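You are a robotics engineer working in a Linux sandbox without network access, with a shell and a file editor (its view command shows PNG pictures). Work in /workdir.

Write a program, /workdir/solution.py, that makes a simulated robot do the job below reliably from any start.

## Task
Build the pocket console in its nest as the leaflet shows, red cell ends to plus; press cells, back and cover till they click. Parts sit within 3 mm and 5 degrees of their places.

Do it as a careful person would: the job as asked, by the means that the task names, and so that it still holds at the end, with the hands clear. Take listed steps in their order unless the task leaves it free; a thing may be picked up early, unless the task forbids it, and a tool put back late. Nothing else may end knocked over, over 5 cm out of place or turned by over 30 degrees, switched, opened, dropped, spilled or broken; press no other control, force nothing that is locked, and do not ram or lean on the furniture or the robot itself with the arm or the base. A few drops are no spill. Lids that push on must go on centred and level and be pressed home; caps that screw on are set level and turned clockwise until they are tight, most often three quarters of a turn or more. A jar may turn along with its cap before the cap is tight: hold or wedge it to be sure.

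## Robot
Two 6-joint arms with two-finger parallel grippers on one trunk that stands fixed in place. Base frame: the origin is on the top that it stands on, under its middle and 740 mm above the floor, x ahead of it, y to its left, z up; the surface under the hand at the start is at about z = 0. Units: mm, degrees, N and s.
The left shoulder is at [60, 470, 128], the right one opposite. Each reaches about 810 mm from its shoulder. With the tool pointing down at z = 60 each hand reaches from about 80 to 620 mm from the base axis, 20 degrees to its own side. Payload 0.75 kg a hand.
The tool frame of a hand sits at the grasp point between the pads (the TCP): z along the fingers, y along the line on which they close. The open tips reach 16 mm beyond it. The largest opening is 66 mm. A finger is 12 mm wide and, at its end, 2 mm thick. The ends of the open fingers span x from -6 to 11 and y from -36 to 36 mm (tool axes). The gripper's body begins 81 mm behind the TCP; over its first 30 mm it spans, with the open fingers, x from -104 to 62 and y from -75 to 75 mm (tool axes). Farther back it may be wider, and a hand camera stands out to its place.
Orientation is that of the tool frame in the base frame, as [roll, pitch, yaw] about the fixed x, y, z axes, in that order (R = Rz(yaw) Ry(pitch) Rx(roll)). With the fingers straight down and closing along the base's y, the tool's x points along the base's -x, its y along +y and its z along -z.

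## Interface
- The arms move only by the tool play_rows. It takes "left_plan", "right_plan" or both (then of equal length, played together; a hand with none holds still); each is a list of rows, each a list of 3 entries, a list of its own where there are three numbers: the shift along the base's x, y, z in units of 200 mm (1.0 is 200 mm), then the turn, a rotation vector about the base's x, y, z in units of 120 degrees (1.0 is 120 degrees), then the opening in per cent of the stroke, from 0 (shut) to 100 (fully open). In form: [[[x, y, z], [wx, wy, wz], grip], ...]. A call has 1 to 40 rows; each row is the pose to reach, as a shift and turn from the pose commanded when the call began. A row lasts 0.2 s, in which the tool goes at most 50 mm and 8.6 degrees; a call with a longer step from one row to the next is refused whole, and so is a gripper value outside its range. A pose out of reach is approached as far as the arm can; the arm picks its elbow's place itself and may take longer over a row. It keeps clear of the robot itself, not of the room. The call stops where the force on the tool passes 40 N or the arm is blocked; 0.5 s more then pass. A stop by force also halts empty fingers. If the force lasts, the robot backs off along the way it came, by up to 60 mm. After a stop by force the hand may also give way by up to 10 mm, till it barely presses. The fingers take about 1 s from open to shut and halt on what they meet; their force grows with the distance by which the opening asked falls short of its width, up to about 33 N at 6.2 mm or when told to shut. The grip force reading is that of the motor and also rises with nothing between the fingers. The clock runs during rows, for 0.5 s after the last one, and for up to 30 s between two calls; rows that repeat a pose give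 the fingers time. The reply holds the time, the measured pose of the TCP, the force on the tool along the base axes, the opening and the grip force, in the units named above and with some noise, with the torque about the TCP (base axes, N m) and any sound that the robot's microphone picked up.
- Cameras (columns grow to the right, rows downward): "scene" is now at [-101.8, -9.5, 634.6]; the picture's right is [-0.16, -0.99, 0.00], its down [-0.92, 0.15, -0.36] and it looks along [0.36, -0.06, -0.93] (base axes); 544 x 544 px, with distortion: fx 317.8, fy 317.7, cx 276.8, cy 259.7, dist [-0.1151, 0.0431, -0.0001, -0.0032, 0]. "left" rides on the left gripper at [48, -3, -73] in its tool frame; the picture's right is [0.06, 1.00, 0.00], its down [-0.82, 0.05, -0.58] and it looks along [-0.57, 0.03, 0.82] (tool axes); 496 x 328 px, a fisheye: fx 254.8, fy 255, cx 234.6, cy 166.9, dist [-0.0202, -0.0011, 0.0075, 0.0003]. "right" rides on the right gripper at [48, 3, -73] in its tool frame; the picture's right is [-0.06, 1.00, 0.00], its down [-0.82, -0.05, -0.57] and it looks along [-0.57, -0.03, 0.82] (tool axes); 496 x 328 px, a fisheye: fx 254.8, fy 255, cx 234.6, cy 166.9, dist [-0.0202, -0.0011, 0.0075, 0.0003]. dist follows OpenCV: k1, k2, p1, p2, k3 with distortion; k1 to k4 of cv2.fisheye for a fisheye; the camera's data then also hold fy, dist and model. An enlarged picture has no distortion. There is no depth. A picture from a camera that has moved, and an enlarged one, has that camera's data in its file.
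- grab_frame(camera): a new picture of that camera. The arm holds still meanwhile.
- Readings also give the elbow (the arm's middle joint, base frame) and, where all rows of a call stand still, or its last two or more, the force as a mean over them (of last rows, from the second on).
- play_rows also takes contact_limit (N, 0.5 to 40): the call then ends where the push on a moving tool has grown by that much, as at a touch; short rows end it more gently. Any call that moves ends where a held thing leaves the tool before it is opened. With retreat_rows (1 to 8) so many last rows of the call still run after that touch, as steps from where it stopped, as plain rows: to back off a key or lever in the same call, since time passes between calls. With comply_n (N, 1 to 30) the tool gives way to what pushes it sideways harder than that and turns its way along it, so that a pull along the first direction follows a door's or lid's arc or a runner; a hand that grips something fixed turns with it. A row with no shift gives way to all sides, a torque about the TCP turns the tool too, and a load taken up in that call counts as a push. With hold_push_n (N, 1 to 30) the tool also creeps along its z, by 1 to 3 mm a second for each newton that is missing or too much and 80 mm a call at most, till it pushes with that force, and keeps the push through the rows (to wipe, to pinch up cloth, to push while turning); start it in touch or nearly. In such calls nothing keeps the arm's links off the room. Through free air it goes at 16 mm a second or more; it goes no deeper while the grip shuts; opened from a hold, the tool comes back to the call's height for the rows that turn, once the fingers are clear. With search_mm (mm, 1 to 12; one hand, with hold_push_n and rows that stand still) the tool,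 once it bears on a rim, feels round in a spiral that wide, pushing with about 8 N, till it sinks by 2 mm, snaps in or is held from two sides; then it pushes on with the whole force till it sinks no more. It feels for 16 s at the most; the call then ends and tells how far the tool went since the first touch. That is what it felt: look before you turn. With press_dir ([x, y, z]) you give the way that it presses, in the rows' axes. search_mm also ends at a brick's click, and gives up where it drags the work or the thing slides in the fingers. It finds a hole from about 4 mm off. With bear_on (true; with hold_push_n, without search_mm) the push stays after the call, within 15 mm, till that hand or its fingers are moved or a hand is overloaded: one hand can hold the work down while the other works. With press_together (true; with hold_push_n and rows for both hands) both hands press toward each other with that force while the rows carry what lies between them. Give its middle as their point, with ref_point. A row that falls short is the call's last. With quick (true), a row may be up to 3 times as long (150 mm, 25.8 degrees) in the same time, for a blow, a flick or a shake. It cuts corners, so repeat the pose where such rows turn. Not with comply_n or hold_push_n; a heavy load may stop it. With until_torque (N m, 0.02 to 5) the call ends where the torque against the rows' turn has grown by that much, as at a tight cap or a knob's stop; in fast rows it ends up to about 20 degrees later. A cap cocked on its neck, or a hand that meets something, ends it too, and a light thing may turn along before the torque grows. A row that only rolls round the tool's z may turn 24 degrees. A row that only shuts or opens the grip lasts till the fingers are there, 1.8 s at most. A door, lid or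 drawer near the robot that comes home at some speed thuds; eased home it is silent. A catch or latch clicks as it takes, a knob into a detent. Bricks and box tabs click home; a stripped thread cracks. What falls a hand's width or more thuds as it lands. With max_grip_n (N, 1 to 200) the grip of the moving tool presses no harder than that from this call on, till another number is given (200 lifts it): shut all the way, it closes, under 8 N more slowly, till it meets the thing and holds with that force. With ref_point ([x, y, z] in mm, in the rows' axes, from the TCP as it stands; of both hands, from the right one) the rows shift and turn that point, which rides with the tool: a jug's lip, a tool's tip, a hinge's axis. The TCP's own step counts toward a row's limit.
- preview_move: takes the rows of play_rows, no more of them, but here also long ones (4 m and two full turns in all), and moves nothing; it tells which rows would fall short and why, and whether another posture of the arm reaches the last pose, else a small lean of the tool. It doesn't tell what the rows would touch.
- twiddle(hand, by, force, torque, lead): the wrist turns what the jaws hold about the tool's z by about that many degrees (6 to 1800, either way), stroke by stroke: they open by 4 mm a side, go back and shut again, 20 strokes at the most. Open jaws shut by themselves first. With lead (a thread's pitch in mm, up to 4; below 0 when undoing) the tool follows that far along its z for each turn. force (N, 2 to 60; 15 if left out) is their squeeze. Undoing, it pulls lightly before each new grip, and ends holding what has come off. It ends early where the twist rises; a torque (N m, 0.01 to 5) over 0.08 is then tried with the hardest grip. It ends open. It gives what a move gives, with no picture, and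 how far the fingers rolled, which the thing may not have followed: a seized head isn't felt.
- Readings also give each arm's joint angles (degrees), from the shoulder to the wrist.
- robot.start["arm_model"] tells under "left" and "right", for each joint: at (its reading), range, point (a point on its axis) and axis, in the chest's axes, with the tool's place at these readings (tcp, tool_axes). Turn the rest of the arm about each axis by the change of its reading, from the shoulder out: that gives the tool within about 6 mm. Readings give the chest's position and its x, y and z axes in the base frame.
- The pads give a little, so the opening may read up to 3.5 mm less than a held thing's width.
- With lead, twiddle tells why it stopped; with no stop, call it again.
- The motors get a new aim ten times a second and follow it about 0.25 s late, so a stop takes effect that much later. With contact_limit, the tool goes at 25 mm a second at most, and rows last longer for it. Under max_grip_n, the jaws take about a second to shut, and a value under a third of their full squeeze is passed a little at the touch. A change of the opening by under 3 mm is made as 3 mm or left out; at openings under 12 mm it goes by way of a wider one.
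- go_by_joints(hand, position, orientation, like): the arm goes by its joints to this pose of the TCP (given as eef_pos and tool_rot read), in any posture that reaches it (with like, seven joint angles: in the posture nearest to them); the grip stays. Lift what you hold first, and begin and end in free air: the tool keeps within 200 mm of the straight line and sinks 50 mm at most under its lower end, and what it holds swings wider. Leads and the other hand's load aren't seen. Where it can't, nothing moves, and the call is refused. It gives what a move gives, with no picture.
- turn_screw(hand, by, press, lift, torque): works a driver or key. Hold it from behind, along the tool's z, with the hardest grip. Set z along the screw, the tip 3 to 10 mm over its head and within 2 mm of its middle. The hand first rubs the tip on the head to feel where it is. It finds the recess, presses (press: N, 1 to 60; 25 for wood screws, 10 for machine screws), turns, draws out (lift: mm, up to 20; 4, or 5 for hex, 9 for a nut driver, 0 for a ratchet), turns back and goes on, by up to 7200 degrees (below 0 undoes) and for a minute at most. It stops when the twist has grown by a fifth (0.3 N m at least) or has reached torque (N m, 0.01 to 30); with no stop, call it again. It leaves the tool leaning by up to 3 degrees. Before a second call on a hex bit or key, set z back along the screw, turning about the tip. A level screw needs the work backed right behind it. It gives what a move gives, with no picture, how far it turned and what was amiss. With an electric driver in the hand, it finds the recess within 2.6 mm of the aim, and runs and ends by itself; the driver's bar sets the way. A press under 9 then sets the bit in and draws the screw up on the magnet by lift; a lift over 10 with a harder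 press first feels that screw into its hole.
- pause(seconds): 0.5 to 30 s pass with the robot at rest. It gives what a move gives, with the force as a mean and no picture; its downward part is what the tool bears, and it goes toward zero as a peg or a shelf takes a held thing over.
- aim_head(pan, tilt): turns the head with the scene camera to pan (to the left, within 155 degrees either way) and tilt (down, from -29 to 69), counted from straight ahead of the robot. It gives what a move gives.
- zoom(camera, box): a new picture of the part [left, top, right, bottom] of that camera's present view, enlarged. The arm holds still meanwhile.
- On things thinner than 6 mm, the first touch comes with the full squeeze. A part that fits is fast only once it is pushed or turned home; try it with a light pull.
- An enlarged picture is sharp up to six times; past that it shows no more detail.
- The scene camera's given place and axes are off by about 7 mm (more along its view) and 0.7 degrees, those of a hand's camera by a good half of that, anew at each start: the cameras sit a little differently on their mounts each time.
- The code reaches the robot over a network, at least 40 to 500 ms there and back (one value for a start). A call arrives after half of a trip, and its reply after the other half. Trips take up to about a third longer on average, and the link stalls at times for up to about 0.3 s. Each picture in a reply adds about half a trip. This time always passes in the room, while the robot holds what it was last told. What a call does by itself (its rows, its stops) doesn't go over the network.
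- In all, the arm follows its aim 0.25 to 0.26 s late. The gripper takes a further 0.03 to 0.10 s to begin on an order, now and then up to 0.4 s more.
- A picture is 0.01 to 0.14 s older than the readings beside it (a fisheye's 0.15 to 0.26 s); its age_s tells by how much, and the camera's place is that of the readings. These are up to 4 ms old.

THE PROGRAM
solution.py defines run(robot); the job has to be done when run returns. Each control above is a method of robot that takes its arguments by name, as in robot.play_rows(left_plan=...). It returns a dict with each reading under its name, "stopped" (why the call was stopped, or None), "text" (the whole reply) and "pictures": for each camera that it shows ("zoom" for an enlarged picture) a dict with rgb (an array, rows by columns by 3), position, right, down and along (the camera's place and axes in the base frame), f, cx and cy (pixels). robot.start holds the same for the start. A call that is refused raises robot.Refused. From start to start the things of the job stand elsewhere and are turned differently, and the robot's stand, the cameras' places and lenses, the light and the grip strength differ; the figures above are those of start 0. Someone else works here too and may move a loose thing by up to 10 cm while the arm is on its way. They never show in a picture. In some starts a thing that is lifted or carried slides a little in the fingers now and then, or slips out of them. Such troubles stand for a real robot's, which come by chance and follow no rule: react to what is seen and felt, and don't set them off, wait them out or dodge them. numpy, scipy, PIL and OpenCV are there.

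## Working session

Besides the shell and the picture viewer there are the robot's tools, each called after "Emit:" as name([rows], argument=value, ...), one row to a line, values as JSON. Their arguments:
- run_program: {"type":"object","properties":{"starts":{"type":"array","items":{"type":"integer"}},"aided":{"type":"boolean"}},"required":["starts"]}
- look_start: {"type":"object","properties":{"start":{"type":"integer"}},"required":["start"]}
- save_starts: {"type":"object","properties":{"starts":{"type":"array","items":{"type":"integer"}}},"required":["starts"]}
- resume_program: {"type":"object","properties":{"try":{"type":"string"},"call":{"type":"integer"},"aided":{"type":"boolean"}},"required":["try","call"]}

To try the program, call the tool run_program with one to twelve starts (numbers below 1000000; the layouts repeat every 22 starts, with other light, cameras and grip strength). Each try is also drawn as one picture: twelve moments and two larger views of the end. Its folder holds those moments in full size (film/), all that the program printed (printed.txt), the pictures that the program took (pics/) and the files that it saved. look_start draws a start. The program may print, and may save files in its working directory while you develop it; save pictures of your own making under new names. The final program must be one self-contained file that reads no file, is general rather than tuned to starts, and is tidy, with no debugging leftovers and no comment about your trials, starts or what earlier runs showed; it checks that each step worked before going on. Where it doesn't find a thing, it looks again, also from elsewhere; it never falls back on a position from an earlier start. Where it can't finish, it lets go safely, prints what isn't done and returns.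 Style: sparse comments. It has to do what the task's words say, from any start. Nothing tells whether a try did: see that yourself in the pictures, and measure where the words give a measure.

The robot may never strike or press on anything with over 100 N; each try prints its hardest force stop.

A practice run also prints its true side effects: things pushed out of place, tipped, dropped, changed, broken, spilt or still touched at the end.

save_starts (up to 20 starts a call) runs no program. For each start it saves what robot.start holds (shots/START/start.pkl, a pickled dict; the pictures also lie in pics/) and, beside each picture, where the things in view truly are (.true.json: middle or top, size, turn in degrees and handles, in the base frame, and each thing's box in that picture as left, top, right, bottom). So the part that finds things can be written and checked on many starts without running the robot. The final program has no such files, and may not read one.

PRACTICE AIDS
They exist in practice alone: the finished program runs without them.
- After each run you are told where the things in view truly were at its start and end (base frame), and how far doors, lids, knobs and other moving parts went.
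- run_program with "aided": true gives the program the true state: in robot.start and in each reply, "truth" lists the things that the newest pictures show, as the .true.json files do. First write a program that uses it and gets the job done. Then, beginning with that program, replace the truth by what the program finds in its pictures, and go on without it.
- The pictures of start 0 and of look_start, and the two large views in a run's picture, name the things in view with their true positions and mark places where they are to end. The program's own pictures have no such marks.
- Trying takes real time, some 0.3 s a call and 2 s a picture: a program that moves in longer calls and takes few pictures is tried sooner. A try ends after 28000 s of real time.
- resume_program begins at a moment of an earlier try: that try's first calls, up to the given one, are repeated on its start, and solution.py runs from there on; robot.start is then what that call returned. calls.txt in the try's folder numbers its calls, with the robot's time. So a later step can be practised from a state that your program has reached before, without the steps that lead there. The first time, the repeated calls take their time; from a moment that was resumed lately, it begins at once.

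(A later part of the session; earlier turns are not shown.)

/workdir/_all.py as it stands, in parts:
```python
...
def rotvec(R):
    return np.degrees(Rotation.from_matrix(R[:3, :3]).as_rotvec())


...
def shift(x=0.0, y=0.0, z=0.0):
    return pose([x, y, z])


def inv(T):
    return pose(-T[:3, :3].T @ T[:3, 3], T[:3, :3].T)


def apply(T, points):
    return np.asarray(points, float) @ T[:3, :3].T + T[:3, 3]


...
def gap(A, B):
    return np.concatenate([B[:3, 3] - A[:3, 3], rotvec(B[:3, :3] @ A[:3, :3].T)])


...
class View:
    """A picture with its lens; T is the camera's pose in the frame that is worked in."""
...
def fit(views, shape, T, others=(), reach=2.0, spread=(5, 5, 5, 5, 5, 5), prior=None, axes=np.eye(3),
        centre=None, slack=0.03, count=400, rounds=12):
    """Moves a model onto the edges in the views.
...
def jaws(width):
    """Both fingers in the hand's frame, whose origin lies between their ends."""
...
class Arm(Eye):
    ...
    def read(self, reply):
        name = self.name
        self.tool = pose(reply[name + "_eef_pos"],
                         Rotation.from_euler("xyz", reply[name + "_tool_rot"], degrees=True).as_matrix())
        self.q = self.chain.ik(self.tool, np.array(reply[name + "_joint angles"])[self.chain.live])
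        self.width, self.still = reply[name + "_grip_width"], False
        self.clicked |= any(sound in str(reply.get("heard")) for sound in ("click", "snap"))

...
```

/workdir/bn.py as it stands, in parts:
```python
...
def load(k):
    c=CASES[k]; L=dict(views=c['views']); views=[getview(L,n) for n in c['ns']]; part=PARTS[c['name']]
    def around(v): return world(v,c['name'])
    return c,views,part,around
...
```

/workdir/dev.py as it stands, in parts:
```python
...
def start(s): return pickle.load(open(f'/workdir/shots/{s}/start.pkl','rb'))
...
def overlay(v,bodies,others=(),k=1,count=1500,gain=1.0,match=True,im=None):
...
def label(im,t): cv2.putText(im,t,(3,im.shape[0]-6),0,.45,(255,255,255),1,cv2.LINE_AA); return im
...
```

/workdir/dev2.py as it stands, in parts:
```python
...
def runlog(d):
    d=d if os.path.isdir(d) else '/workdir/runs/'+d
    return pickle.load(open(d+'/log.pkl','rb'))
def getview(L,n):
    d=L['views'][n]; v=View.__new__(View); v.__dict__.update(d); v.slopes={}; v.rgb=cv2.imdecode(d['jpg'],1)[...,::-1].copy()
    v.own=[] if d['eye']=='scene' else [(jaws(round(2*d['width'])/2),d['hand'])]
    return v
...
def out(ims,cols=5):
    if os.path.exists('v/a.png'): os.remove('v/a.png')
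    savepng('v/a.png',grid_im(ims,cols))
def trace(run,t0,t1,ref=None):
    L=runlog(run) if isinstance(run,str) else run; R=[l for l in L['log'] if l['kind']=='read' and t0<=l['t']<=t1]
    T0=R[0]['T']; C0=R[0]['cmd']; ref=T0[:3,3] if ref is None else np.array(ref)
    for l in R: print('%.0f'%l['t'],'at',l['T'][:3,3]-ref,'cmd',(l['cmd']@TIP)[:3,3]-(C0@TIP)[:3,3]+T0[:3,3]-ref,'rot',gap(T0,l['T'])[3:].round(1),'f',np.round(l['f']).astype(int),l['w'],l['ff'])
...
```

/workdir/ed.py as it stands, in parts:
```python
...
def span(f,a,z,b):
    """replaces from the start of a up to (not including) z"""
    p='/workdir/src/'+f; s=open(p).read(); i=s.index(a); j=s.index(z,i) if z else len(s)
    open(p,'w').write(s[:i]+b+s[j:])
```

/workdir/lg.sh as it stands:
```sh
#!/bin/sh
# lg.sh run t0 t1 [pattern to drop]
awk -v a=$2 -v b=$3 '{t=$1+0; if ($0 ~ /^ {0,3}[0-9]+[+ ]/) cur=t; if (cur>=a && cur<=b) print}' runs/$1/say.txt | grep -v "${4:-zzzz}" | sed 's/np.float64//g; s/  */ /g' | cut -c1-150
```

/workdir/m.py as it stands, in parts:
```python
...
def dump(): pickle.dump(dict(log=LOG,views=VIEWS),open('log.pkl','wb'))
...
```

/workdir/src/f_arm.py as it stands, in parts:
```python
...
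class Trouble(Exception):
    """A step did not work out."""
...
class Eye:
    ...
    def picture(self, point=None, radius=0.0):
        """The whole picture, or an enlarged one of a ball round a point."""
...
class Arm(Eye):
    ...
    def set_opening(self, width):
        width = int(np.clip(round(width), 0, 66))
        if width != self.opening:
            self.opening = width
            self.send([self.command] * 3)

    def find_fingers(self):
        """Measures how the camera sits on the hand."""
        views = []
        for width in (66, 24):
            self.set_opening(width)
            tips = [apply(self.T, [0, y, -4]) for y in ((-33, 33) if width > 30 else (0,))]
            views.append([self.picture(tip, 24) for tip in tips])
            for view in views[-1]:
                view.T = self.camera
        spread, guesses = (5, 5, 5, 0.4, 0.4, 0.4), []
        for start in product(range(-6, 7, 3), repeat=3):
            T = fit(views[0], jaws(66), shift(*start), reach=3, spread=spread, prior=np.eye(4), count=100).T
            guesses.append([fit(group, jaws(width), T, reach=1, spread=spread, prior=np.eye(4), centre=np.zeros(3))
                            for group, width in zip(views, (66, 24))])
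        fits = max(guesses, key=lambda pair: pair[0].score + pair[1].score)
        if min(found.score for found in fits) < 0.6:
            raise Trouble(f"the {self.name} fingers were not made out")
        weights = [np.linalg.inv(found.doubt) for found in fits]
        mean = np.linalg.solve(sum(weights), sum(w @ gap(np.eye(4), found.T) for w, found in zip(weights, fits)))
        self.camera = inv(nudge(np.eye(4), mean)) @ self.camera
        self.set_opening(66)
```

```bash
cd /workdir; cat > t.py <<'EOF'
exec(open('dev2.py').read())
L=runlog('024_start30'); ims=[]
F=[l for l in L['log'] if l['kind']=='fit' and l['name'] in('other',) ]
print(len(F))
from collections import Counter
best=sorted([l for l in F if l['views']==[12]],key=lambda l:-l['score'])[:5]
for n in range(10,16):
    v=getview(L,n); print(n,v.eye,v.width,v.size)
for vs in set(tuple(l['views']) for l in F):
    b=sorted([l for l in F if tuple(l['views'])==vs],key=lambda l:-l['score'])
    print(vs); 
    seen=[]
    for l in b[:40]:
        g=gap(np.eye(4),l['T'])
        if all(np.abs(g-s).max()>0.3 for s in seen): seen.append(g); print('  ',round(l['score'],2),int(l['count']),g)
EOF
python t.py; cat src/e_models.py | sed -n 1,175p | grep -n "def jaws" -A28; grep -n "def hand_points" -A16 src/*.py
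```

```text
375
10 scene 0 [544 544]
11 scene 0 [544 544]
12 scene 0 [544 544]
13 right 65.9 [496 496]
14 right 65.9 [496 496]
15 right 23.0 [496 496]
(13, 14)
   0.82 285 [-6.   -7.69  1.46  1.03 -0.62  1.6 ]
   0.63 397 [-5.96 -8.37 -0.52  0.27 -0.47 -0.35]
   0.57 276 [-4.17 -6.02 -2.74  0.18  0.12  1.67]
   0.49 272 [-0.57 -4.11 -8.18  0.29 -0.63 -0.34]
   0.48 279 [-1.67 -5.22 -5.5   0.31 -0.73 -0.57]
   0.47 282 [-2.3  -6.02 -3.66  0.33 -0.92 -0.99]
   0.47 285 [-2.98 -6.79 -1.86  0.32 -1.03 -1.27]
   0.47 285 [-2.93 -6.62 -2.2   0.36 -0.98 -1.06]
   0.46 277 [-0.83 -4.68 -6.96  0.3  -0.86 -0.9 ]
   0.43 398 [-0.95 -4.55 -7.13  0.32 -0.73 -0.53]
   0.43 405 [-2.12 -5.7  -4.37  0.31 -0.81 -0.72]
   0.42 271 [ 0.28 -1.99 -9.46  0.08 -0.47 -0.06]
   0.41 279 [-2.08 -4.59 -3.97  0.25 -0.71 -0.48]
   0.37 277 [ 3.83 -0.69 -9.37  0.15  0.24  0.9 ]
   0.37 270 [-5.95 -4.44 -4.31  0.34 -0.48 -0.18]
   0.37 277 [ 4.03 -0.54 -9.77  0.09  0.34  0.88]
   0.37 384 [-5.68 -4.08 -5.12  0.26 -0.56 -0.06]
   0.37 270 [-0.8  -1.7  -7.31 -0.34 -0.15  0.52]
   0.36 406 [-1.9  -4.29 -4.65  0.15 -0.61 -0.29]
   0.36 389 [-6.14 -4.7  -3.73  0.4  -0.43 -0.27]
   0.36 263 [-4.87 -2.63 -8.22  0.12 -0.7   0.17]
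(15,)
   1.0 217 [-10.28 -11.28  12.49   0.35  -0.43  -0.27]
   0.37 326 [-4.   -6.42 -6.37  0.4  -0.42 -0.22]
   0.36 355 [ 1.78 -5.87 -8.54  0.13  0.01  0.09]
   0.36 354 [ 0.4  -6.55 -5.84  0.18 -0.05 -0.12]
   0.35 344 [-1.96 -7.52 -2.17  0.12  0.1   0.09]
   0.33 337 [  1.25  -5.95 -12.4    0.1    0.02   0.02]
   0.28 325 [-7.21 -4.75 -1.8   0.34 -0.46 -0.15]
   0.27 328 [-8.5  -4.17  0.1   0.4  -0.4  -0.21]
   0.25 320 [-7.16 -2.98 -4.07  0.34 -0.43 -0.15]
   0.24 318 [-7.84 -2.21 -3.6   0.33 -0.42 -0.14]
   0.23 392 [ 3.41 -5.6   0.12  0.12  0.04 -0.04]
   0.23 342 [-1.   -6.29 -6.92 -0.   -0.03  0.08]
   0.23 377 [ 1.28 -6.39 -0.15  0.13  0.03 -0.05]
   0.13 357 [  2.63  -1.12 -11.22  -0.08  -0.17   0.03]
   0.13 359 [-2.82 -4.51 -0.33 -0.05 -0.04  0.04]
   0.13 345 [ 0.28 -5.24 -9.22 -0.04 -0.09  0.03]
   0.13 357 [ 1.98 -1.43 -9.82 -0.04 -0.18  0.01]
   0.13 404 [ 8.37 -7.06  2.52 -0.03 -0.03  0.  ]
   0.13 360 [-3.21 -4.66  0.61  0.02 -0.07 -0.01]
   0.12 360 [ 0.92 -1.98 -7.57 -0.03 -0.14  0.01]
   0.12 356 [-0.79 -3.35 -4.42  0.02 -0.11 -0.02]
   0.1 366 [ 1.7  -6.75 -5.1   0.03 -0.02  0.01]
   0.1 364 [ 2.03 -6.61 -5.67  0.   -0.02  0.05]
   0.1 372 [-1.14 -0.46 -0.6  -0.05 -0.09  0.03]
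   0.09 365 [-1.56 -1.63 -0.71 -0.04 -0.1   0.04]
   0.09 380 [ 4.92 -6.32 -6.74  0.03 -0.03 -0.03]
   0.08 313 [-8.27  2.87 -5.24  0.04  0.03 -0.01]
   0.07 379 [ 2.22  0.16 -4.71 -0.03 -0.07  0.13]
134:def jaws(width):
135-    """Both fingers in the hand's frame, whose origin lies between their ends."""
136-    solids = []
137-    for s in SIGNS:
138-        def cut(x0, x1, y0, y1):
139-            return [(x, s * (width / 2 + y)) for x, y in ((x0, y0), (x1, y0), (x1, y1), (x0, y1))]
140-        waist = cut(-19.3, 13.1, 3.95, 19.5)
141-        solids += [prism(waist, -40, 0, BLACK, cut(-5.04, 5.04, -0.13, 1.45)),
142-                   prism(cut(-27, 18, 6.2, 24), -62, -40, BLACK, waist, traced=False),
143-                   prism(cut(10, 27, 6, 24), -68, -54, BLACK, cut(10, 25, 5.5, 23), traced=False)]
144-    shape = Shape(solids)
145-    outer = shape.edges[:, :2, 2].max(1) > -39
146-    shape.edges, shape.hollow = shape.edges[outer], shape.hollow[outer]
147-    return shape
148-
149-
150-def skin(solid, pitch, part=1.0):
151-    """Points all over a solid's sides, from its high end over the given part of its length."""
152-    length, points = np.linalg.norm(solid.high - solid.low, axis=1).max() * part, []
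153-    for s in np.linspace(0, part, 2 + int(length / pitch)):
154-        ring = solid.high + s * (solid.low - solid.high)
155-        for a, b in zip(ring, np.roll(ring, -1, 0)):
156-            points.append(np.linspace(a, b, 1 + int(np.linalg.norm(b - a) / pitch), endpoint=False))
157-    return np.vstack(points)
158-
159-
160-@lru_cache(maxsize=None)
161-def hand_points(width):
162-    """The fingers, with the strips that their ends sweep on the way in, and the bulk behind them."""
src/e_models.py:161:def hand_points(width):
src/e_models.py-162-    """The fingers, with the strips that their ends sweep on the way in, and the bulk behind them."""
src/e_models.py-163-    fingers = jaws(width).solids
src/e_models.py-164-    swept = [block(-5, 5, s * width / 2, s * (width / 2 + 0.1), -12, 0) for s in SIGNS]
src/e_models.py-165-    bulk = [block(-108, 58, -75, 75, -127, -96), block(-40, 40, -40, 40, -230, -127),
src/e_models.py-166-            slab(0, 0, 42, 42, -25, 0).moved(shift(44, 0, -88) @ turn(y=-35))]
src/e_models.py-167-    return (np.vstack([skin(f, 1.3, 0.3) for f in fingers[::3]] + [skin(s, 2.0) for s in swept]
src/e_models.py-168-                      + [skin(f, 5.0) for f in fingers]), np.vstack([skin(b, 18.0) for b in bulk]))
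src/e_models.py-169-
src/e_models.py-170-
src/e_models.py-171-TABLE = Shape([block(-400, 900, -900, 900, -30, 0, MAT, traced=False)]), np.eye(4)
src/e_models.py-172-FEET = Shape([prism(circle(60, y, r, 8), z0, z1, traced=False) for y in (-470, 470)
src/e_models.py-173-              for r, z0, z1 in ((105, 0, 12.5), (65, 12.5, 80))] + [disc(0, 0, 48, 0, 40, traced=False)]), np.eye(4)
src/e_models.py-174-POST_AND_LEAFLET = Shape([disc(0, 0, 34, 40, 600), prism([(318, -330), (600, -330), (600, 330), (318, 330)], 0, 270,
src/e_models.py-175-                                                         top=[(390, -330), (600, -330), (600, 330), (390, 330)])]), np.eye(4)
```

```bash
cd /workdir; cat > t.py <<'EOF'
exec(open('dev2.py').read())
L=runlog('024_start30'); ims=[]
F=[l for l in L['log'] if l['kind']=='fit' and l['name'] in('other',) ]
pairs=[(F[i+1],F[i+2]) for i in range(0,len(F),3)]
pairs.sort(key=lambda p:-(p[0]['score']+p[1]['score']))
for a,b in pairs[:5]: print(round(a['score'],2),gap(np.eye(4),a['T']),round(b['score'],2),gap(np.eye(4),b['T']))
a,b=pairs[0]
a2=max([p[0] for p in pairs],key=lambda l:l['score'])
import pickle
S=start(8) if os.path.exists('shots/8') else None
for n,w,Ts in ((13,66,(a['T'],a2['T'])),(14,66,(a['T'],a2['T'])),(15,24,(b['T'],a2['T']))):
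    v=getview(L,n); 
    print(n, v.T[:3,3])
    v.T=inv(v.hand)@v.T; v.own=[]
    ims.append(label(overlay(v,[],k=0.8,gain=1.6),str(n)))
    for T in Ts: ims.append(label(overlay(v,[(jaws(w),T)],[],k=0.8,gain=1.6),str(n)))
out(ims,3)
EOF
python t.py
```

```text
0.81 [-6.   -7.69  1.47  1.05 -0.62  1.61] 1.0 [-10.28 -11.28  12.49   0.35  -0.43  -0.27]
0.81 [-6.   -7.69  1.47  1.05 -0.62  1.61] 1.0 [-10.28 -11.29  12.5    0.35  -0.43  -0.27]
0.81 [-6.   -7.69  1.47  1.05 -0.62  1.61] 1.0 [-10.2  -11.23  12.29   0.36  -0.42  -0.21]
0.81 [-6.   -7.69  1.47  1.05 -0.62  1.61] 1.0 [-10.29 -11.29  12.51   0.35  -0.43  -0.28]
0.81 [-6.   -7.69  1.47  1.05 -0.62  1.61] 1.0 [-10.2  -11.23  12.29   0.36  -0.42  -0.21]
13 [ 157.74 -329.36  263.77]
14 [ 157.74 -329.36  263.77]
15 [ 158.07 -329.92  263.96]
```

View /workdir/v/a.png

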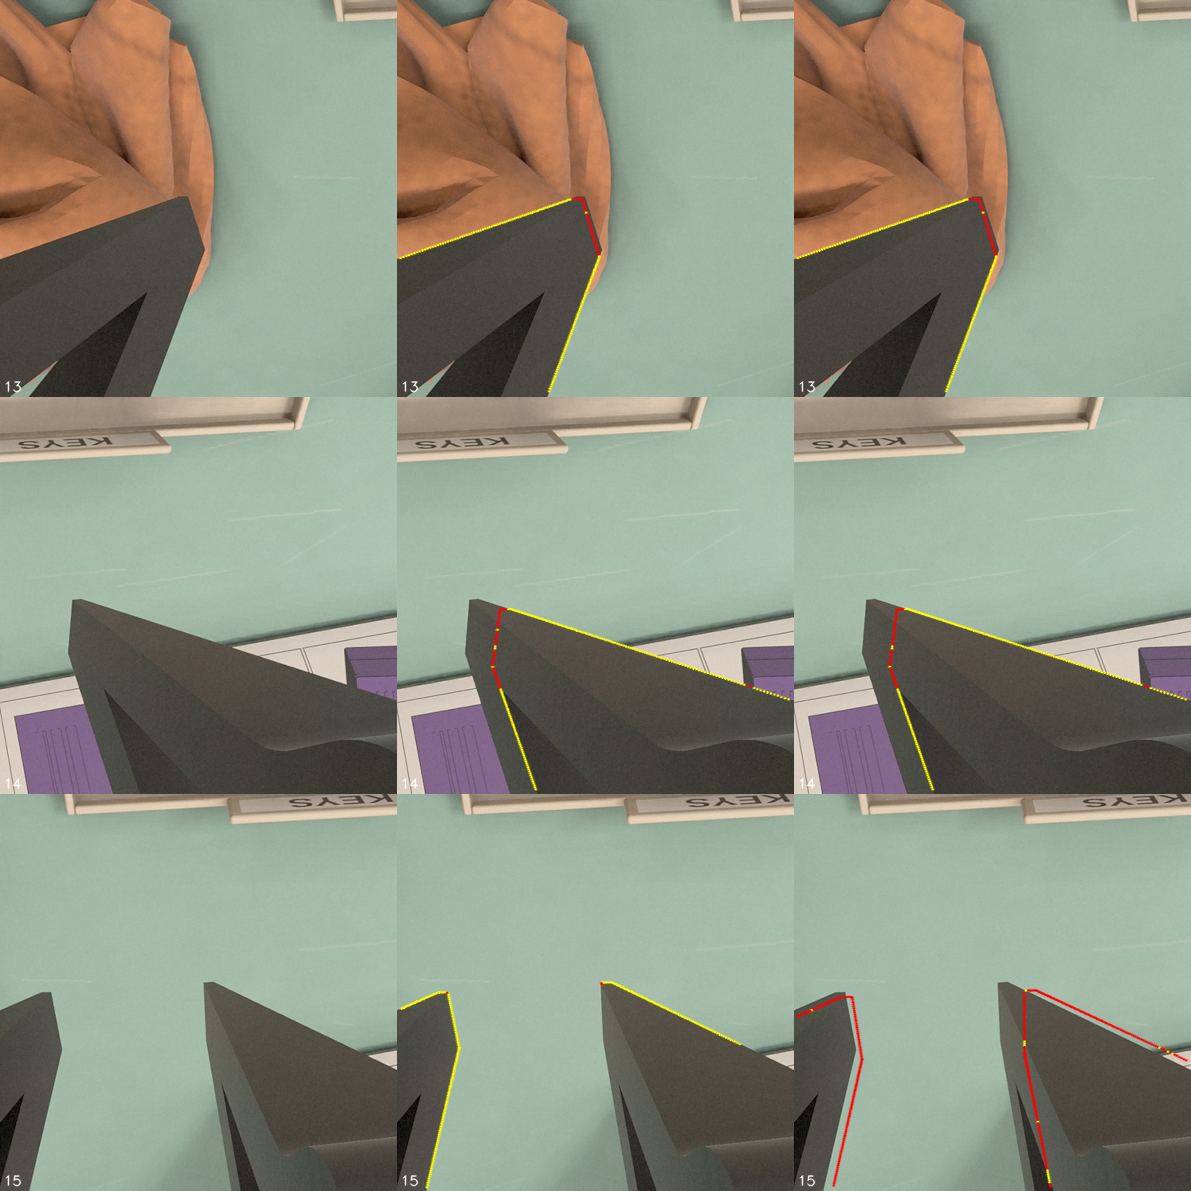

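```bash
cd /workdir; cat > t.py <<'EOF'
exec(open('dev2.py').read())
import pickle
D=[]
for d in sorted(glob.glob('runs/02[1-4]_start*'))+sorted(glob.glob('runs/020_start*')):
    try: L=runlog(d)
    except Exception as e: continue
    for arm in ('right','left'):
        V=[(n,v) for n,v in L['views'].items() if v['eye']==arm]
        if len(V)<5: continue
        c0=inv(V[0][1]['hand'])@V[0][1]['T']; c1=inv(V[4][1]['hand'])@V[4][1]['T']
        ns=[V[0][0],V[1][0]]
        F=[l for l in L['log'] if l['kind']=='fit' and (l['views']==ns or l['views']==[V[2][0]])]
        pairs=[(F[i+1],F[i+2]) for i in range(0,len(F)-2,3)]
        a,b=max(pairs,key=lambda p:p[0]['score']+p[1]['score'])
        print(d[5:],arm[0],c0[:3,3].round(1),rotvec(c0).round(1),'->',c1[:3,3].round(1),rotvec(c1).round(1),round(a['score'],2),round(b['score'],2),gap(a['T'],b['T'])[:3].round(1))
        D.append(dict(run=d,arm=arm,c0=c0,c1=c1,views=[V[k][1] for k in range(3)],sa=a['score'],sb=b['score']))
pickle.dump(D,open('ff.pkl','wb'))
EOF
python t.py | awk '{print}' | sed 's/  */ /g' | grep "^024\|^022" 
```

```text
022_start10 r [ 43.6 3.8 -87.2] [-27.2 -28.8 90.2] -> [ 45.5 -3.3 -91. ] [-27.2 -29. 90.4] 1.0 1.0 [-1.1 0.1 2.5]
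022_start10 l [ 45. -1.6 -88.2] [-28.4 -26.8 83.5] -> [ 45. -5.2 -86.1] [-28.5 -26.4 83.3] 1.0 1.0 [-0.4 0.1 0.9]
022_start11 r [ 45.6 1.5 -87.1] [-27.2 -28.7 90.1] -> [ 43.5 4.3 -95.3] [-27. -29.3 90.3] 1.0 1.0 [-0.6 -0. 1.4]
022_start11 l [ 44.6 -4.6 -88.4] [-28.4 -26.7 83.6] -> [ 45.3 -3.2 -91.3] [-28.3 -26.5 83.7] 1.0 0.98 [ 1.1 -0.1 -2.5]
022_start12 r [ 45.3 1.3 -87.1] [-27.2 -28.8 90.1] -> [ 44.9 1.5 -90.4] [-27.3 -28.8 90.3] 1.0 0.96 [-1.2 -0.1 2.9]
022_start12 l [ 44.3 -4.5 -88.4] [-28.3 -26.8 83.6] -> [ 42.1 -4.8 -89.6] [-28.7 -25.9 83.7] 0.98 0.94 [-1.5 0.2 3.7]
022_start13 r [ 43.5 2.4 -87.5] [-27.2 -28.9 90.2] -> [ 44.6 1.8 -90.6] [-27.1 -29. 90.2] 1.0 0.98 [ 1. 0. -2.4]
022_start13 l [ 43.1 -2.2 -87.8] [-28.4 -26.9 83.5] -> [ 50.4 -0.3 -96. ] [-28.3 -26.4 83. ] 1.0 1.0 [ 1.1 -0. -2.1]
022_start14 r [ 45.8 3.3 -87.4] [-27.2 -28.8 90. ] -> [ 37.3 5.3 -85.9] [-27.2 -29.1 90.3] 1.0 0.98 [-0.9 -0.1 2.4]
022_start14 l [ 45.9 -3. -88.4] [-28.4 -26.9 83.5] -> [ 43.1 -3.5 -84.7] [-28.7 -26.7 83.1] 0.99 0.96 [ 0.9 -0.1 -2. ]
022_start15 r [ 45.9 1.8 -87. ] [-27.3 -28.9 90.1] -> [ 47.5 0.3 -93.1] [-27.4 -29. 89.9] 1.0 1.0 [-0.1 -0. 0.2]
022_start15 l [ 45. -4.5 -88.4] [-28.4 -26.9 83.5] -> [ 46.6 -1.2 -89.4] [-28.4 -26.1 83.6] 1.0 0.99 [-0. -0. 0.2]
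022_start17 r [ 44.2 4.1 -87.1] [-27.1 -28.7 90.2] -> [ 45.4 0.6 -89.5] [-27.2 -28.7 90. ] 1.0 0.95 [-1.5 -0. 3.5]
022_start17 l [ 44.8 -1.7 -88.4] [-28.3 -26.7 83.6] -> [ 42.2 -1.2 -81. ] [-28.3 -26.5 82.7] 1.0 1.0 [ 0.7 -0. -1.6]
022_start3 r [ 43.7 1.9 -87.2] [-27.1 -28.9 90.2] -> [ 46. 2.5 -89.5] [-27.5 -29.3 90.2] 1.0 0.96 [ 1.1 0. -2.6]
022_start3 l [ 43.8 -3.4 -88.4] [-28.4 -26.9 83.5] -> [ 46.9 -3.2 -91.1] [-28.8 -26.6 83.7] 0.99 0.99 [-0.6 0. 1.3]
022_start5 r [ 46.1 1.5 -87.2] [-27.2 -28.8 90.1] -> [ 42.6 2.4 -80.2] [-26.8 -28.5 90.1] 1.0 0.92 [-1.9 -0.2 4.2]
022_start5 l [ 45.3 -4.4 -88.6] [-28.3 -26.7 83.5] -> [ 45.3 -1.4 -91.2] [-28.7 -26.5 83.3] 0.98 0.94 [-2. 0.1 4.7]
022_start6 r [ 45. 1.7 -87.2] [-27.2 -28.9 90.3] -> [ 45.9 5.8 -86.1] [-26.8 -29. 90.6] 1.0 1.0 [-0.1 0. 0.3]
022_start6 l [ 44.6 -4.9 -88.8] [-28.4 -26.8 83.7] -> [ 43.3 -2.4 -85.8] [-28.5 -26.3 83.8] 1.0 0.99 [-0.1 0. 0.3]
022_start7 r [ 45. 3.8 -87.3] [-27.1 -28.9 90.2] -> [ 48.3 3.5 -87.6] [-27. -28.6 90.4] 1.0 0.98 [-0.8 -0.1 1.8]
022_start7 l [ 45.7 -2.3 -88.5] [-28.3 -26.8 83.6] -> [ 41.3 -0.4 -86.1] [-28.1 -26.5 83.7] 1.0 0.92 [-1.7 0.1 4.2]
022_start9 r [ 45.5 1.8 -87.2] [-27.1 -28.8 90.2] -> [ 44.9 -0.1 -84.8] [-26.9 -29. 90.1] 1.0 0.94 [-1.7 -0. 3.8]
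022_start9 l [ 45.1 -4.2 -88.2] [-28.3 -26.7 83.7] -> [ 46.9 -5.6 -89.6] [-28.3 -26.6 82.6] 1.0 0.93 [ 1.3 -0.1 -2.8]
024_start15 r [ 45.9 1.8 -87. ] [-27.3 -28.9 90.1] -> [ 47.5 0.4 -93.2] [-27.3 -29. 90. ] 1.0 1.0 [-0.1 -0. 0.2]
024_start15 l [ 45. -4.5 -88.4] [-28.4 -26.9 83.5] -> [ 46.6 -1.3 -89.3] [-28.4 -26.1 83.6] 1.0 0.99 [ 0. -0. -0.]
024_start22 r [ 45.8 3.9 -86.9] [-27.2 -28.8 90.2] -> [ 44.2 4.6 -83.5] [-27. -29. 90.5] 1.0 1.0 [ 0.1 0. -0.3]
024_start22 l [ 46. -2.3 -88.6] [-28.3 -26.8 83.5] -> [ 50.4 -1.9 -96.3] [-28.2 -26.5 82.7] 1.0 1.0 [ 0.2 -0. -0.3]
024_start23 r [ 45.7 4.1 -86.9] [-27.2 -28.8 90.1] -> [ 46.9 5.1 -87. ] [-27.2 -29.2 90.2] 1.0 0.95 [ 1. 0.1 -2.3]
024_start23 l [ 46.2 -2.8 -88.4] [-28.4 -26.7 83.5] -> [ 48.1 -1.6 -84.2] [-28.6 -26.2 83.5] 0.99 0.98 [ 1.1 -0.1 -2. ]
024_start26 r [ 44.3 1.9 -87.4] [-27.4 -28.9 90.2] -> [ 43.7 4.3 -92.8] [-26.7 -28.8 90.3] 1.0 0.98 [-0.8 -0.1 1.9]
024_start26 l [ 43.7 -3.6 -88.4] [-28.6 -26.8 83.6] -> [ 44.3 -2.1 -91. ] [-29.1 -26.9 82.9] 1.0 0.93 [-2.1 0.1 5.2]
024_start3 r [ 43.7 1.9 -87.2] [-27.1 -28.9 90.2] -> [ 46.1 2.5 -89.5] [-27.5 -29.4 90.2] 1.0 0.95 [ 1.1 0. -2.6]
024_start3 l [ 43.8 -3.4 -88.4] [-28.4 -26.9 83.5] -> [ 47.2 -3.2 -91.9] [-28.8 -26.6 83.7] 0.99 0.94 [-2.1 0.1 4.7]
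024_start30 r [ 42.9 2.4 -86.3] [-27.2 -28.8 90.1] -> [ 48.4 10.5 -88.3] [-26.8 -28.5 89.3] 0.81 1.0 [-4.3 -3.6 11. ]
024_start38 r [ 46. 2.3 -86.9] [-27.2 -28.8 90.1] -> [ 53.3 5.6 -90. ] [-26.6 -28.8 89.9] 1.0 0.98 [-1.2 -0.1 2.3]
024_start38 l [ 45.9 -4.3 -88.5] [-28.4 -26.7 83.5] -> [ 40.6 -3.9 -85.9] [-28.7 -26.5 83.5] 1.0 0.94 [-1.4 0.1 3.5]
024_start40 r [ 43.4 3.4 -87.2] [-27.1 -28.9 90.2] -> [ 41.8 3.2 -86.8] [-26.7 -29. 90. ] 1.0 0.93 [-2.1 -0.2 5.2]
024_start40 l [ 44. -1.6 -88.5] [-28.3 -26.8 83.6] -> [ 46. -3.9 -89.7] [-28.8 -26.8 82.9] 0.99 0.99 [-0.7 0.1 1.7]
024_start41 r [ 45. 1.7 -87.1] [-27.2 -28.8 90. ] -> [ 45.3 1.2 -89.2] [-26.7 -29. 90.3] 1.0 0.96 [-1.6 -0. 3.6]
024_start41 l [ 44.2 -4. -88.5] [-28.3 -26.7 83.4] -> [ 44.3 -1.1 -86.7] [-28.6 -26.8 83.2] 0.99 0.95 [-1.6 0. 3.6]
024_start5 r [ 46.1 1.5 -87.2] [-27.2 -28.8 90.1] -> [ 42.5 2.3 -80.1] [-26.8 -28.5 90.1] 1.0 0.92 [-1.9 -0.1 4.1]
024_start5 l [ 45.3 -4.4 -88.6] [-28.3 -26.7 83.5] -> [ 45.3 -1.5 -91.2] [-28.7 -26.5 83.2] 0.98 0.94 [-2. 0.1 4.7]
024_start9 r [ 45.5 1.8 -87.2] [-27.1 -28.8 90.2] -> [ 44.9 -0. -84.8] [-26.9 -29. 90.1] 1.0 0.94 [-1.7 -0.1 3.8]
024_start9 l [ 45.1 -4.2 -88.2] [-28.3 -26.7 83.7] -> [ 46.9 -5.6 -89.7] [-28.2 -26.6 82.6] 1.0 0.95 [ 1.3 -0.1 -2.7]
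```

```bash
cd /workdir; cat > t.py <<'EOF'
exec(open('dev2.py').read())
import pickle
from multiprocessing import Pool
D=pickle.load(open('ff.pkl','rb'))
def mk(d):
    v=View.__new__(View); v.__dict__.update(d); v.slopes={}; v.rgb=cv2.imdecode(d['jpg'],1)[...,::-1].copy(); v.own=[]; v.T=inv(d['hand'])@d['T']; return v
def go(d):
    V=[mk(x) for x in d['views']]; views=[V[:2],V[2:]]
    t=time.process_time()
    spread=(5,5,5,.4,.4,.4); guesses=[]
    for n,start in enumerate(sorted(product(range(-15,16,3),repeat=3),key=np.linalg.norm)):
        T = fit(views[0], jaws(66), shift(*start), reach=3, spread=spread, prior=np.eye(4), count=100).T
        guesses.append([fit(group, jaws(width), T, reach=1, spread=spread, prior=np.eye(4), centre=np.zeros(3)) for group, width in zip(views, (66, 24))])
        if guesses[-1][0].score>.96 and guesses[-1][1].score>.85: break
    a,b=max(guesses,key=lambda p:p[0].score+p[1].score)
    w=V[2].width
    b2=fit(views[1],jaws(w),a.T,reach=1,spread=spread,prior=np.eye(4),centre=np.zeros(3))
    a2=fit(views[0],jaws(V[0].width),a.T,reach=1,spread=spread,prior=np.eye(4),centre=np.zeros(3))
    return d['run'][5:],d['arm'][0],n,a.score,b.score,gap(np.eye(4),a.T),gap(a.T,b.T)[2],V[0].width,w,gap(a2.T,b2.T)[2],b2.score,time.process_time()-t,gap(inv(a.T)@d['c0'],d['c1'])[:3]
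with Pool(os.cpu_count()) as p: R=p.map(go,D)
print(len(R),os.cpu_count())
for r in R:
    if r[2]>25 or np.abs(r[-1]).max()>1.0 or r[0].startswith('024'): print(*[np.round(x,2) if not isinstance(x,str) else x for x in r])
A=np.array([[r[6],r[7],r[8],r[9]] for r in R]); print(A.mean(0),A.std(0),np.corrcoef(A.T))
print(np.array([r[5] for r in R]).std(0))
EOF
OMP_NUM_THREADS=1 python t.py | sed 's/  */ /g'
```

```text
93 2
021_start0 r 0 1.0 0.94 [-0.25 0.79 1.51 -0.25 -0.08 0.18] 4.75 66.1 23.0 -0.5 1.0 0.12 [ 0.5 0.04 -1.04]
021_start13 l 33 1.0 0.99 [-8.01 -2.35 8.42 0.14 -0.3 0.64] -2.17 66.0 24.4 -0.22 0.99 1.81 [-0.2 0.3 0.54]
021_start2 r 0 1.0 0.93 [ 0.04 1.24 0.79 0.02 0.12 -0.21] 5.03 65.9 23.0 0.11 1.0 0.1 [ 0.48 0.09 -1.05]
021_start2 l 0 1.0 0.92 [-0.23 -1.27 -4.09 0.19 -0.1 0.65] 4.92 65.9 23.0 0.19 0.99 0.1 [ 0.48 0.1 -1.03]
021_start5 l 2 0.99 0.93 [ 0.63 -3.64 1.7 0.29 0.1 0.3 ] 4.87 66.0 23.1 0.19 1.0 0.23 [ 0.51 -0.01 -1.03]
021_start6 l 0 0.99 0.9 [ 0.94 -2.91 -3.28 0.36 -0.27 -0.03] -4.09 66.0 24.9 0.1 0.99 0.1 [-0.43 0.15 1.05]
022_start10 r 31 1.0 0.99 [-1.34 7.42 3.3 -0.11 0.1 -0.34] 2.48 66.0 23.4 -0.46 1.0 1.83 [ 0.3 -0.14 -0.57]
022_start14 r 53 1.0 0.98 [ 8.79 -1.63 -2.15 -0.03 0.05 -0.28] 2.41 66.0 23.4 -0.44 1.0 2.69 [ 0.26 0.11 -0.62]
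022_start5 l 2 0.98 0.93 [ 0.63 -3.64 1.7 0.29 0.11 0.3 ] 4.73 66.0 23.1 0.07 0.99 0.17 [ 0.48 0.01 -1.01]
023_start24 r 31 1.0 0.9 [ 1.82 5.88 -1.5 -0.18 -0.23 -0.87] 1.69 66.0 23.7 0.47 1.0 1.47 [ 0.25 -0.18 -0.49]
023_start30 r 212 1.0 0.99 [ -8.56 -10.97 9.01 0.19 -0.55 -0.19] 3.54 65.9 23.0 -0.25 1.0 11.48 [-2.29 -1.54 8.53]
023_start40 r 0 1.0 0.93 [ 1.75 0.66 -1.65 -0.34 -0.27 0.19] 5.16 65.9 22.9 -0.2 1.0 0.09 [ 0.48 0.11 -1.07]
024_start15 r 0 1.0 1.0 [-1.37 1.47 6.26 -0.13 0.1 0.16] 0.24 66.0 23.9 -0.26 1.0 0.08 [ 0.04 -0.06 -0.05]
024_start15 l 2 1.0 0.99 [-2.33 -3.9 0.43 0.43 -0.54 0.21] -0.02 66.0 24.0 -0.02 0.99 0.16 [0.05 0.14 0.03]
024_start22 r 0 1.0 1.0 [ 1.52 -0.36 -3.31 -0.13 -0.04 -0.34] -0.28 66.0 24.1 0.17 1.0 0.08 [-0.04 -0.11 0.06]
024_start22 l 1 1.0 1.0 [-4.9 -0.89 7.54 -0.02 -0.27 0.84] -0.31 66.0 24.1 0.19 0.99 0.12 [-0. 0.19 0.08]
024_start23 r 0 1.0 0.95 [-1.03 -0.62 0.85 -0.25 0.27 -0.27] -2.34 66.0 24.4 -0.37 1.0 0.08 [-0.26 -0.22 0.53]
024_start23 l 7 0.99 0.97 [-2.48 -2.06 -3.94 0.66 -0.27 0.38] -2.02 66.0 24.4 -0.25 0.99 0.4 [-0.17 0.51 0.51]
024_start26 r 0 1.0 0.98 [ 0.06 -1.77 4.62 -0.28 -0.45 -0.13] 1.92 66.0 23.6 -0.09 1.0 0.09 [ 0.2 0.06 -0.48]
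024_start26 l 0 1.0 0.93 [ 0.68 -2.18 1.89 0.11 0.5 0.68] 5.19 66.0 23.0 -0.01 1.0 0.09 [ 0.49 -0.01 -1.08]
024_start3 r 0 1.0 0.95 [-1.85 -0.45 3.31 -0.13 0.51 -0.19] -2.62 65.9 24.4 -0.44 1.0 0.08 [-0.29 -0.16 0.6 ]
024_start3 l 0 0.99 0.93 [-2.84 -0.92 2.61 0.47 0.11 -0.08] 4.69 65.9 22.9 -0.84 0.99 0.08 [ 0.45 0.01 -1. ]
024_start30 r 183 1.0 0.99 [ -8.57 -10.97 9. 0.23 -0.55 -0.14] 3.51 65.9 23.0 -0.39 1.0 9.99 [-2.13 -2.61 7.58]
024_start38 r 19 0.99 0.98 [-7.57 -2.7 2.34 -0.59 -0.34 -0.05] 2.32 66.1 23.6 0.36 1.0 0.89 [ 0.28 -0.39 -0.55]
024_start38 l 6 1.0 0.94 [ 5.71 -0.81 -3.39 0.26 0.05 -0. ] 3.5 66.1 23.2 -0.56 0.99 0.34 [ 0.38 -0.09 -0.82]
024_start40 r 0 1.0 0.93 [ 1.74 0.66 -1.64 -0.33 -0.26 0.2 ] 5.16 65.9 22.9 -0.21 1.0 0.08 [ 0.48 0.12 -1.07]
024_start40 l 0 0.99 0.99 [-1.29 1.61 1.06 0.15 0.39 0.69] 1.67 65.9 23.7 0.4 0.99 0.08 [ 0.16 0.05 -0.43]
024_start41 r 0 1.0 0.96 [-0.2 1.24 1.16 -0.31 -0.21 -0.37] 3.56 65.9 23.2 -0.25 1.0 0.08 [ 0.41 -0.01 -0.81]
024_start41 l 2 0.98 0.95 [ 0.64 -3.12 -2.49 0.1 0.19 0.13] 3.63 65.9 23.2 -0.1 0.99 0.17 [ 0.41 0. -0.81]
024_start5 r 3 1.0 0.92 [ 3.38 -0.74 -8.32 -0.11 -0.42 0.12] 4.09 66.0 23.1 -0.03 1.0 0.23 [ 0.43 -0.01 -0.96]
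024_start5 l 2 0.98 0.94 [ 0.63 -3.64 1.67 0.28 0.1 0.3 ] 4.73 66.0 23.1 0.06 0.99 0.2 [ 0.5 -0.06 -0.99]
024_start9 r 0 1.0 0.94 [ 0.93 2.23 -3.26 -0.22 -0.09 -0. ] 3.84 66.1 23.2 -0.17 1.0 0.09 [ 0.44 0.04 -0.84]
024_start9 l 0 1.0 0.96 [-2.23 1.05 2.12 -0.15 -0.03 1.11] -2.74 66.1 24.4 -0.89 0.99 0.09 [-0.28 0.33 0.65]
020_start0 r 0 1.0 0.94 [-0.25 0.79 1.52 -0.24 -0.07 0.18] 4.82 66.1 23.0 -0.43 1.0 0.08 [ 0.49 0.05 -1.05]
020_start13 l 33 1.0 0.99 [-8.01 -2.35 8.43 0.14 -0.31 0.65] -2.23 66.0 24.4 -0.25 0.99 1.52 [-0.21 0.29 0.55]
020_start3 l 0 0.99 0.93 [-2.78 -0.95 2.54 0.49 0.13 -0.06] 4.86 65.9 22.9 -0.67 0.99 0.08 [ 0.47 -0.02 -1.04]
020_start5 l 2 0.98 0.93 [ 0.63 -3.65 1.7 0.28 0.1 0.29] 4.83 66.0 23.1 0.16 1.0 0.18 [ 0.5 -0.03 -1.03]
[ 1.39 65.98 23.68 -0.15] [2.63 0.07 0.53 0.3 ] [[ 1. 0.05 -0.99 0.1 ]
 [ 0.05 1. -0.03 -0.16]
 [-0.99 -0.03 1. 0.01]
 [ 0.1 -0.16 0.01 1. ]]
[3.12 2.65 3.98 0.27 0.26 0.35]
```

```bash
cd /workdir; mkdir -p snap/c10; cp src/*.py snap/c10/; cat > e.py <<'EOF'
from ed import *
span('f_arm','''        views = []
        for width in (66, 24):''','''        weights = [np.linalg.inv(found.doubt)''','''        sights, spread, guesses = [], (5, 5, 5, 0.4, 0.4, 0.4), []
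        for width, sides in ((66, (-33, 33)), (24, (0,))):
            self.set_opening(width)
            views = [self.picture(apply(self.T, [0, y, -4]), 26) for y in sides]
            for view in views:
                view.T = self.camera
            sights.append((views, jaws(self.width)))
        for start in sorted(product(range(-15, 16, 3), repeat=3), key=np.linalg.norm):
            T = fit(*sights[0], shift(*start), reach=3, spread=spread, prior=np.eye(4), count=100).T
            guesses.append([fit(*sight, T, reach=1, spread=spread, prior=np.eye(4), centre=np.zeros(3)) for sight in sights])
            if min(found.score for found in guesses[-1]) > 0.95:
                break
        fits = max(guesses, key=lambda pair: pair[0].score + pair[1].score)
        if min(found.score for found in fits) < 0.6:
            raise Trouble(f"the {self.name} fingers were not made out")
''')
EOF
cat ed.py; python e.py; sed -n '/def find_fingers/,$p' src/f_arm.py
```

```text
def rep(f,a,b,n=1):
    p='/workdir/src/'+f; s=open(p).read()
    assert s.count(a)>=1, (f,a[:60])
    assert n==0 or s.count(a)==n, (f,s.count(a),a[:60])
    open(p,'w').write(s.replace(a,b))
def span(f,a,z,b):
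    """replaces from the start of a up to (not including) z"""
    p='/workdir/src/'+f; s=open(p).read(); i=s.index(a); j=s.index(z,i) if z else len(s)
    open(p,'w').write(s[:i]+b+s[j:])
    def find_fingers(self):
        """Measures how the camera sits on the hand."""
        views = []
        for width in (66, 24):
            self.set_opening(width)
            tips = [apply(self.T, [0, y, -4]) for y in ((-33, 33) if width > 30 else (0,))]
            views.append([self.picture(tip, 24) for tip in tips])
            for view in views[-1]:
                view.T = self.camera
        spread, guesses = (5, 5, 5, 0.4, 0.4, 0.4), []
        for start in product(range(-6, 7, 3), repeat=3):
            T = fit(views[0], jaws(66), shift(*start), reach=3, spread=spread, prior=np.eye(4), count=100).T
            guesses.append([fit(group, jaws(width), T, reach=1, spread=spread, prior=np.eye(4), centre=np.zeros(3))
                            for group, width in zip(views, (66, 24))])
        fits = max(guesses, key=lambda pair: pair[0].score + pair[1].score)
        if min(found.score for found in fits) < 0.6:
            raise Trouble(f"the {self.name} fingers were not made out")
        weights = [np.linalg.inv(found.doubt) for found in fits]
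        mean = np.linalg.solve(sum(weights), sum(w @ gap(np.eye(4), found.T) for w, found in zip(weights, fits)))
        self.camera = inv(nudge(np.eye(4), mean)) @ self.camera
        self.set_opening(66)Traceback (most recent call last):
  File "/workdir/e.py", line 2, in <module>
    span('f_arm','''        views = []
    ~~~~^^^^^^^^^^^^^^^^^^^^^^^^^^^^^^
            for width in (66, 24):''','''        weights = [np.linalg.inv(found.doubt)''','''        sights, spread, guesses = [], (5, 5, 5, 0.4, 0.4, 0.4), []
            ^^^^^^^^^^^^^^^^^^^^^^^^^^^^^^^^^^^^^^^^^^^^^^^^^^^^^^^^^^^^^^^^^^^^^^^^^^^^^^^^^^^^^^^^^^^^^^^^^^^^^^^^^^^^^^^^^^^^^^^^^^^^^^^^^^^^^^^^^^^^^^^^^^^
    ...<13 lines>...
                raise Trouble(f"the {self.name} fingers were not made out")
                ^^^^^^^^^^^^^^^^^^^^^^^^^^^^^^^^^^^^^^^^^^^^^^^^^^^^^^^^^^^
    ''')
    ^^^^
  File "/workdir/ed.py", line 8, in span
    p='/workdir/src/'+f; s=open(p).read(); i=s.index(a); j=s.index(z,i) if z else len(s)
                           ~~~~^^^
FileNotFoundError: [Errno 2] No such file or directory: '/workdir/src/f_arm'
```

```bash
cd /workdir; ./lg.sh 024_start23 150 330 "ORACLE\|align\|obs scene" | head -60; cat > t.py <<'EOF'
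exec(open('dev2.py').read())
L=runlog('024_start23')
trace(L,176,212)
EOF
python t.py | sed 's/  */ /g'
```

```text
 151 #58 obs right key tray 0.8 222 [ 0.52 -0.49 -0.46 -0.28 -0.13 0.13] [-0.17 0.26 0.38]
 160 #60 obs right key tray 0.93 394 [-0.15 0.58 -0.43 -0.15 -0.58 -0.22] [ 0.03 -0.2 0.63]
 160+0 #61 choose_grasp right speaker [0] -> (grip12/6.7 <0.0 0.0 5.4 l180> 20)
 171 #62 obs right key tray 0.78 296 [-0.27 0.41 -0.05 -0.16 0.03 -0.09] [ 0.15 -0.28 0.24]
 173+2 #63 creep <61.4 -182.6 18.1 l158> [2] -> None [ 0.33 -0.02 -1. ] [-0.2 0.2 -0.2]
 175+6 #63 guide <59.2 -182.3 12.5 l158> [6] -> -0.67 [0.49 0.45 0.67] [-0.6 0.2 -0.2]
 EXTRA {} stopped in row 1 (right hand): the force on the tool passed its limit at 40 N (the readings are from after the stop); the commanded pose is 
 160+22 #63 pick right speaker [12] -> !! the right arm was stopped: stopped in row 1 (right hand): the force on the tool passed its limit at 40 N (th
 160+22 #63 attempt speaker [12] -> !! the right arm was stopped: stopped in row 1 (right hand): the force on the tool passed its limit at 40 N (the r
 182+3 #63 recover [3] -> None
 185+3 #66 look_round [1] -> None
 EXTRA {'heard': 'thud'} None
 TEXT heard: thud
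 195 #67 obs right key tray 0.89 192 [ 0.13 -0.26 0.22 0.11 -0.23 -0.01] [ 0.01 -0. 0.02]
 198 #69 obs right key tray 0.79 211 [ 0.38 -0.32 -0.74 -0.09 -0.24 0.04] [-0.15 0.2 0.39]
 207 #71 obs right key tray 0.99 360 [-0.1 0.57 -0.45 -0.22 -0.55 -0.16] [-0. -0.24 0.64]
 188+18 #72 study speaker [ 58.52 -182.26 11.22] [7] -> False
 207+10 #75 look_round [1] -> None
 222 #79 obs right face 0.85 235 [ 0.57 -0.24 0.42 0.09 -0.17 0.05] [-0.26 -0.01 0.06]
 227 #81 obs right face 0.87 179 [ 0.01 0.2 -0.19 -0.14 -0.21 -0.28] [-0.07 -0.14 0.11]
 240 #83 obs right face 0.89 349 [-0.1 -0.32 0.31 0.07 -0.29 -0. ] [-0.02 0.06 -0.07]
 216+24 #84 study speaker [132.13 -91.45 20.21] [7] -> False
 257 #85 obs right face 0.84 254 [-0.2 0.42 0.11 -0.04 0.04 -0.08] [ 0.09 -0.21 -0.08]
 261 #87 obs right face 0.82 164 [ 0.59 -0.07 -0.21 -0.25 -0.27 -0.03] [-0.24 -0.07 -0. ]
 269 #89 obs right face 0.79 210 [-0.62 0.57 0.02 -0.15 -0.21 0.04] [ 0.17 -0.3 -0.06]
 240+29 #90 study speaker [ 145.33 -105.85 20.21] [7] -> False
 289 #93 obs right key tray 0.81 71 [0.84 0.4 0.56 0.16 0.42 0.03] [ 0.03 -0.14 -0.19]
 269+31 #96 study speaker [ 269.8 -405.69 10.22] [8] -> False
 311 #97 obs right key tray 0.84 223 [ 0.07 -0.36 0.73 -0.25 -0.21 -0.03] [-0.02 0.13 -0.64]
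 318 #99 obs right key tray 0.85 374 [ 0.01 -0.1 0.07 -0.13 -0.3 -0.15] [ 0.02 0.09 -0.6 ]
 326 #101 obs right key tray 0.87 231 [-0.2 0.16 0.24 0.06 -0.29 -0.17] [ 0.15 -0. -0.67]
 300+26 #102 study speaker [ 217. -244.89 10.22] [6] -> False
 326+24 #108 study speaker [ 214.6 -260.49 10.22] [6] -> False
 DRIFT [ 0.53 -0.21 -0.01 0. -0.1 0.1 ] 2
 188+521#178 locate speaker [151] -> !! the speaker was not found
 188+521#178 attempt speaker [151] -> !! the speaker was not found
 160+3401#808fit_in speaker [943] -> !! the speaker was not found
177 at [0. 0. 0.] cmd [0. 0. 0.] rot [0. 0. 0.] f [1 2 5] 21.7 0.1
178 at [-0.09 -0.28 -2.41] cmd [ 1.03 0.1 -2.44] rot [ 0.1 -0. 0.3] f [0 2 6] 21.7 0.1
179 at [ 1.11 -0.47 -2.11] cmd [ 2.58 -0.04 -2.01] rot [ 0.1 -0. 0.3] f [-1 0 5] 21.7 0.0
180 at [ 0.21 -0.16 -3.31] cmd [ 0.19 0.63 -3.57] rot [ 0.1 -0. 0.3] f [2 0 5] 21.7 0.0
181 at [-0.1 -0.28 -3.5 ] cmd [ 0.62 0.88 -2.48] rot [0. 0. 0.2] f [-1 -5 3] 21.7 0.0
182 at [-0.22 -0.21 -3.28] cmd [ 0.62 0.88 -2.48] rot [-0. 0.1 0.3] f [-1 1 0] 10.6 23.7
183 at [-0.44 -0.72 -3.06] cmd [ 0.9 -0.36 -3.82] rot [-0.1 0.2 0.3] f [-2 -5 0] 10.6 20.2
184 at [ 6.32 2.32 28.47] cmd [ 6.45 2.94 31.37] rot [ 0.9 -0.3 -0.1] f [ 2 7 -5] 10.6 19.8
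185 at [ 6.52 2.44 28.47] cmd [ 6.45 2.94 31.37] rot [ 0.9 -0.3 -0.2] f [ 2 6 -1] 10.6 19.9
188 at [ 145.48 -147.91 156.08] cmd [ 148.04 -147.49 162.21] rot [ -7.9 -20.7 -25.4] f [ 2 1 -4] 10.6 19.7
190 at [ 145.33 -147.56 156.33] cmd [ 148.04 -147.49 162.21] rot [ -8. -20.9 -25.4] f [4 3 0] 66.0 0.0
194 at [ 5.25 0.27 19.88] cmd [ 5.36 4.12 23.07] rot [ -9.4 -15.6 -24.6] f [-1 -1 3] 66.0 0.1
195 at [ 5.25 0.27 19.78] cmd [ 5.36 4.12 23.07] rot [ -9.4 -15.6 -24.6] f [ 0 -2 3] 66.0 0.1
198 at [-6.86 8.22 27.51] cmd [-8.38 12.32 31.41] rot [ -1.8 -49.8 -27.1] f [ 2 -6 1] 66.0 0.1
198 at [-6.86 8.32 27.51] cmd [-8.38 12.32 31.41] rot [ -1.8 -49.8 -27.1] f [ 2 -6 1] 66.0 0.0
206 at [-3.92 -1.58 18.41] cmd [-0.16 2.26 25.36] rot [ 46.6 -29.5 84.9] f [ 2 5 -4] 66.0 0.0
207 at [-3.92 -1.48 18.5 ] cmd [-0.16 2.26 25.36] rot [ 46.6 -29.5 84.9] f [ 1 5 -4] 66.0 0.1
```

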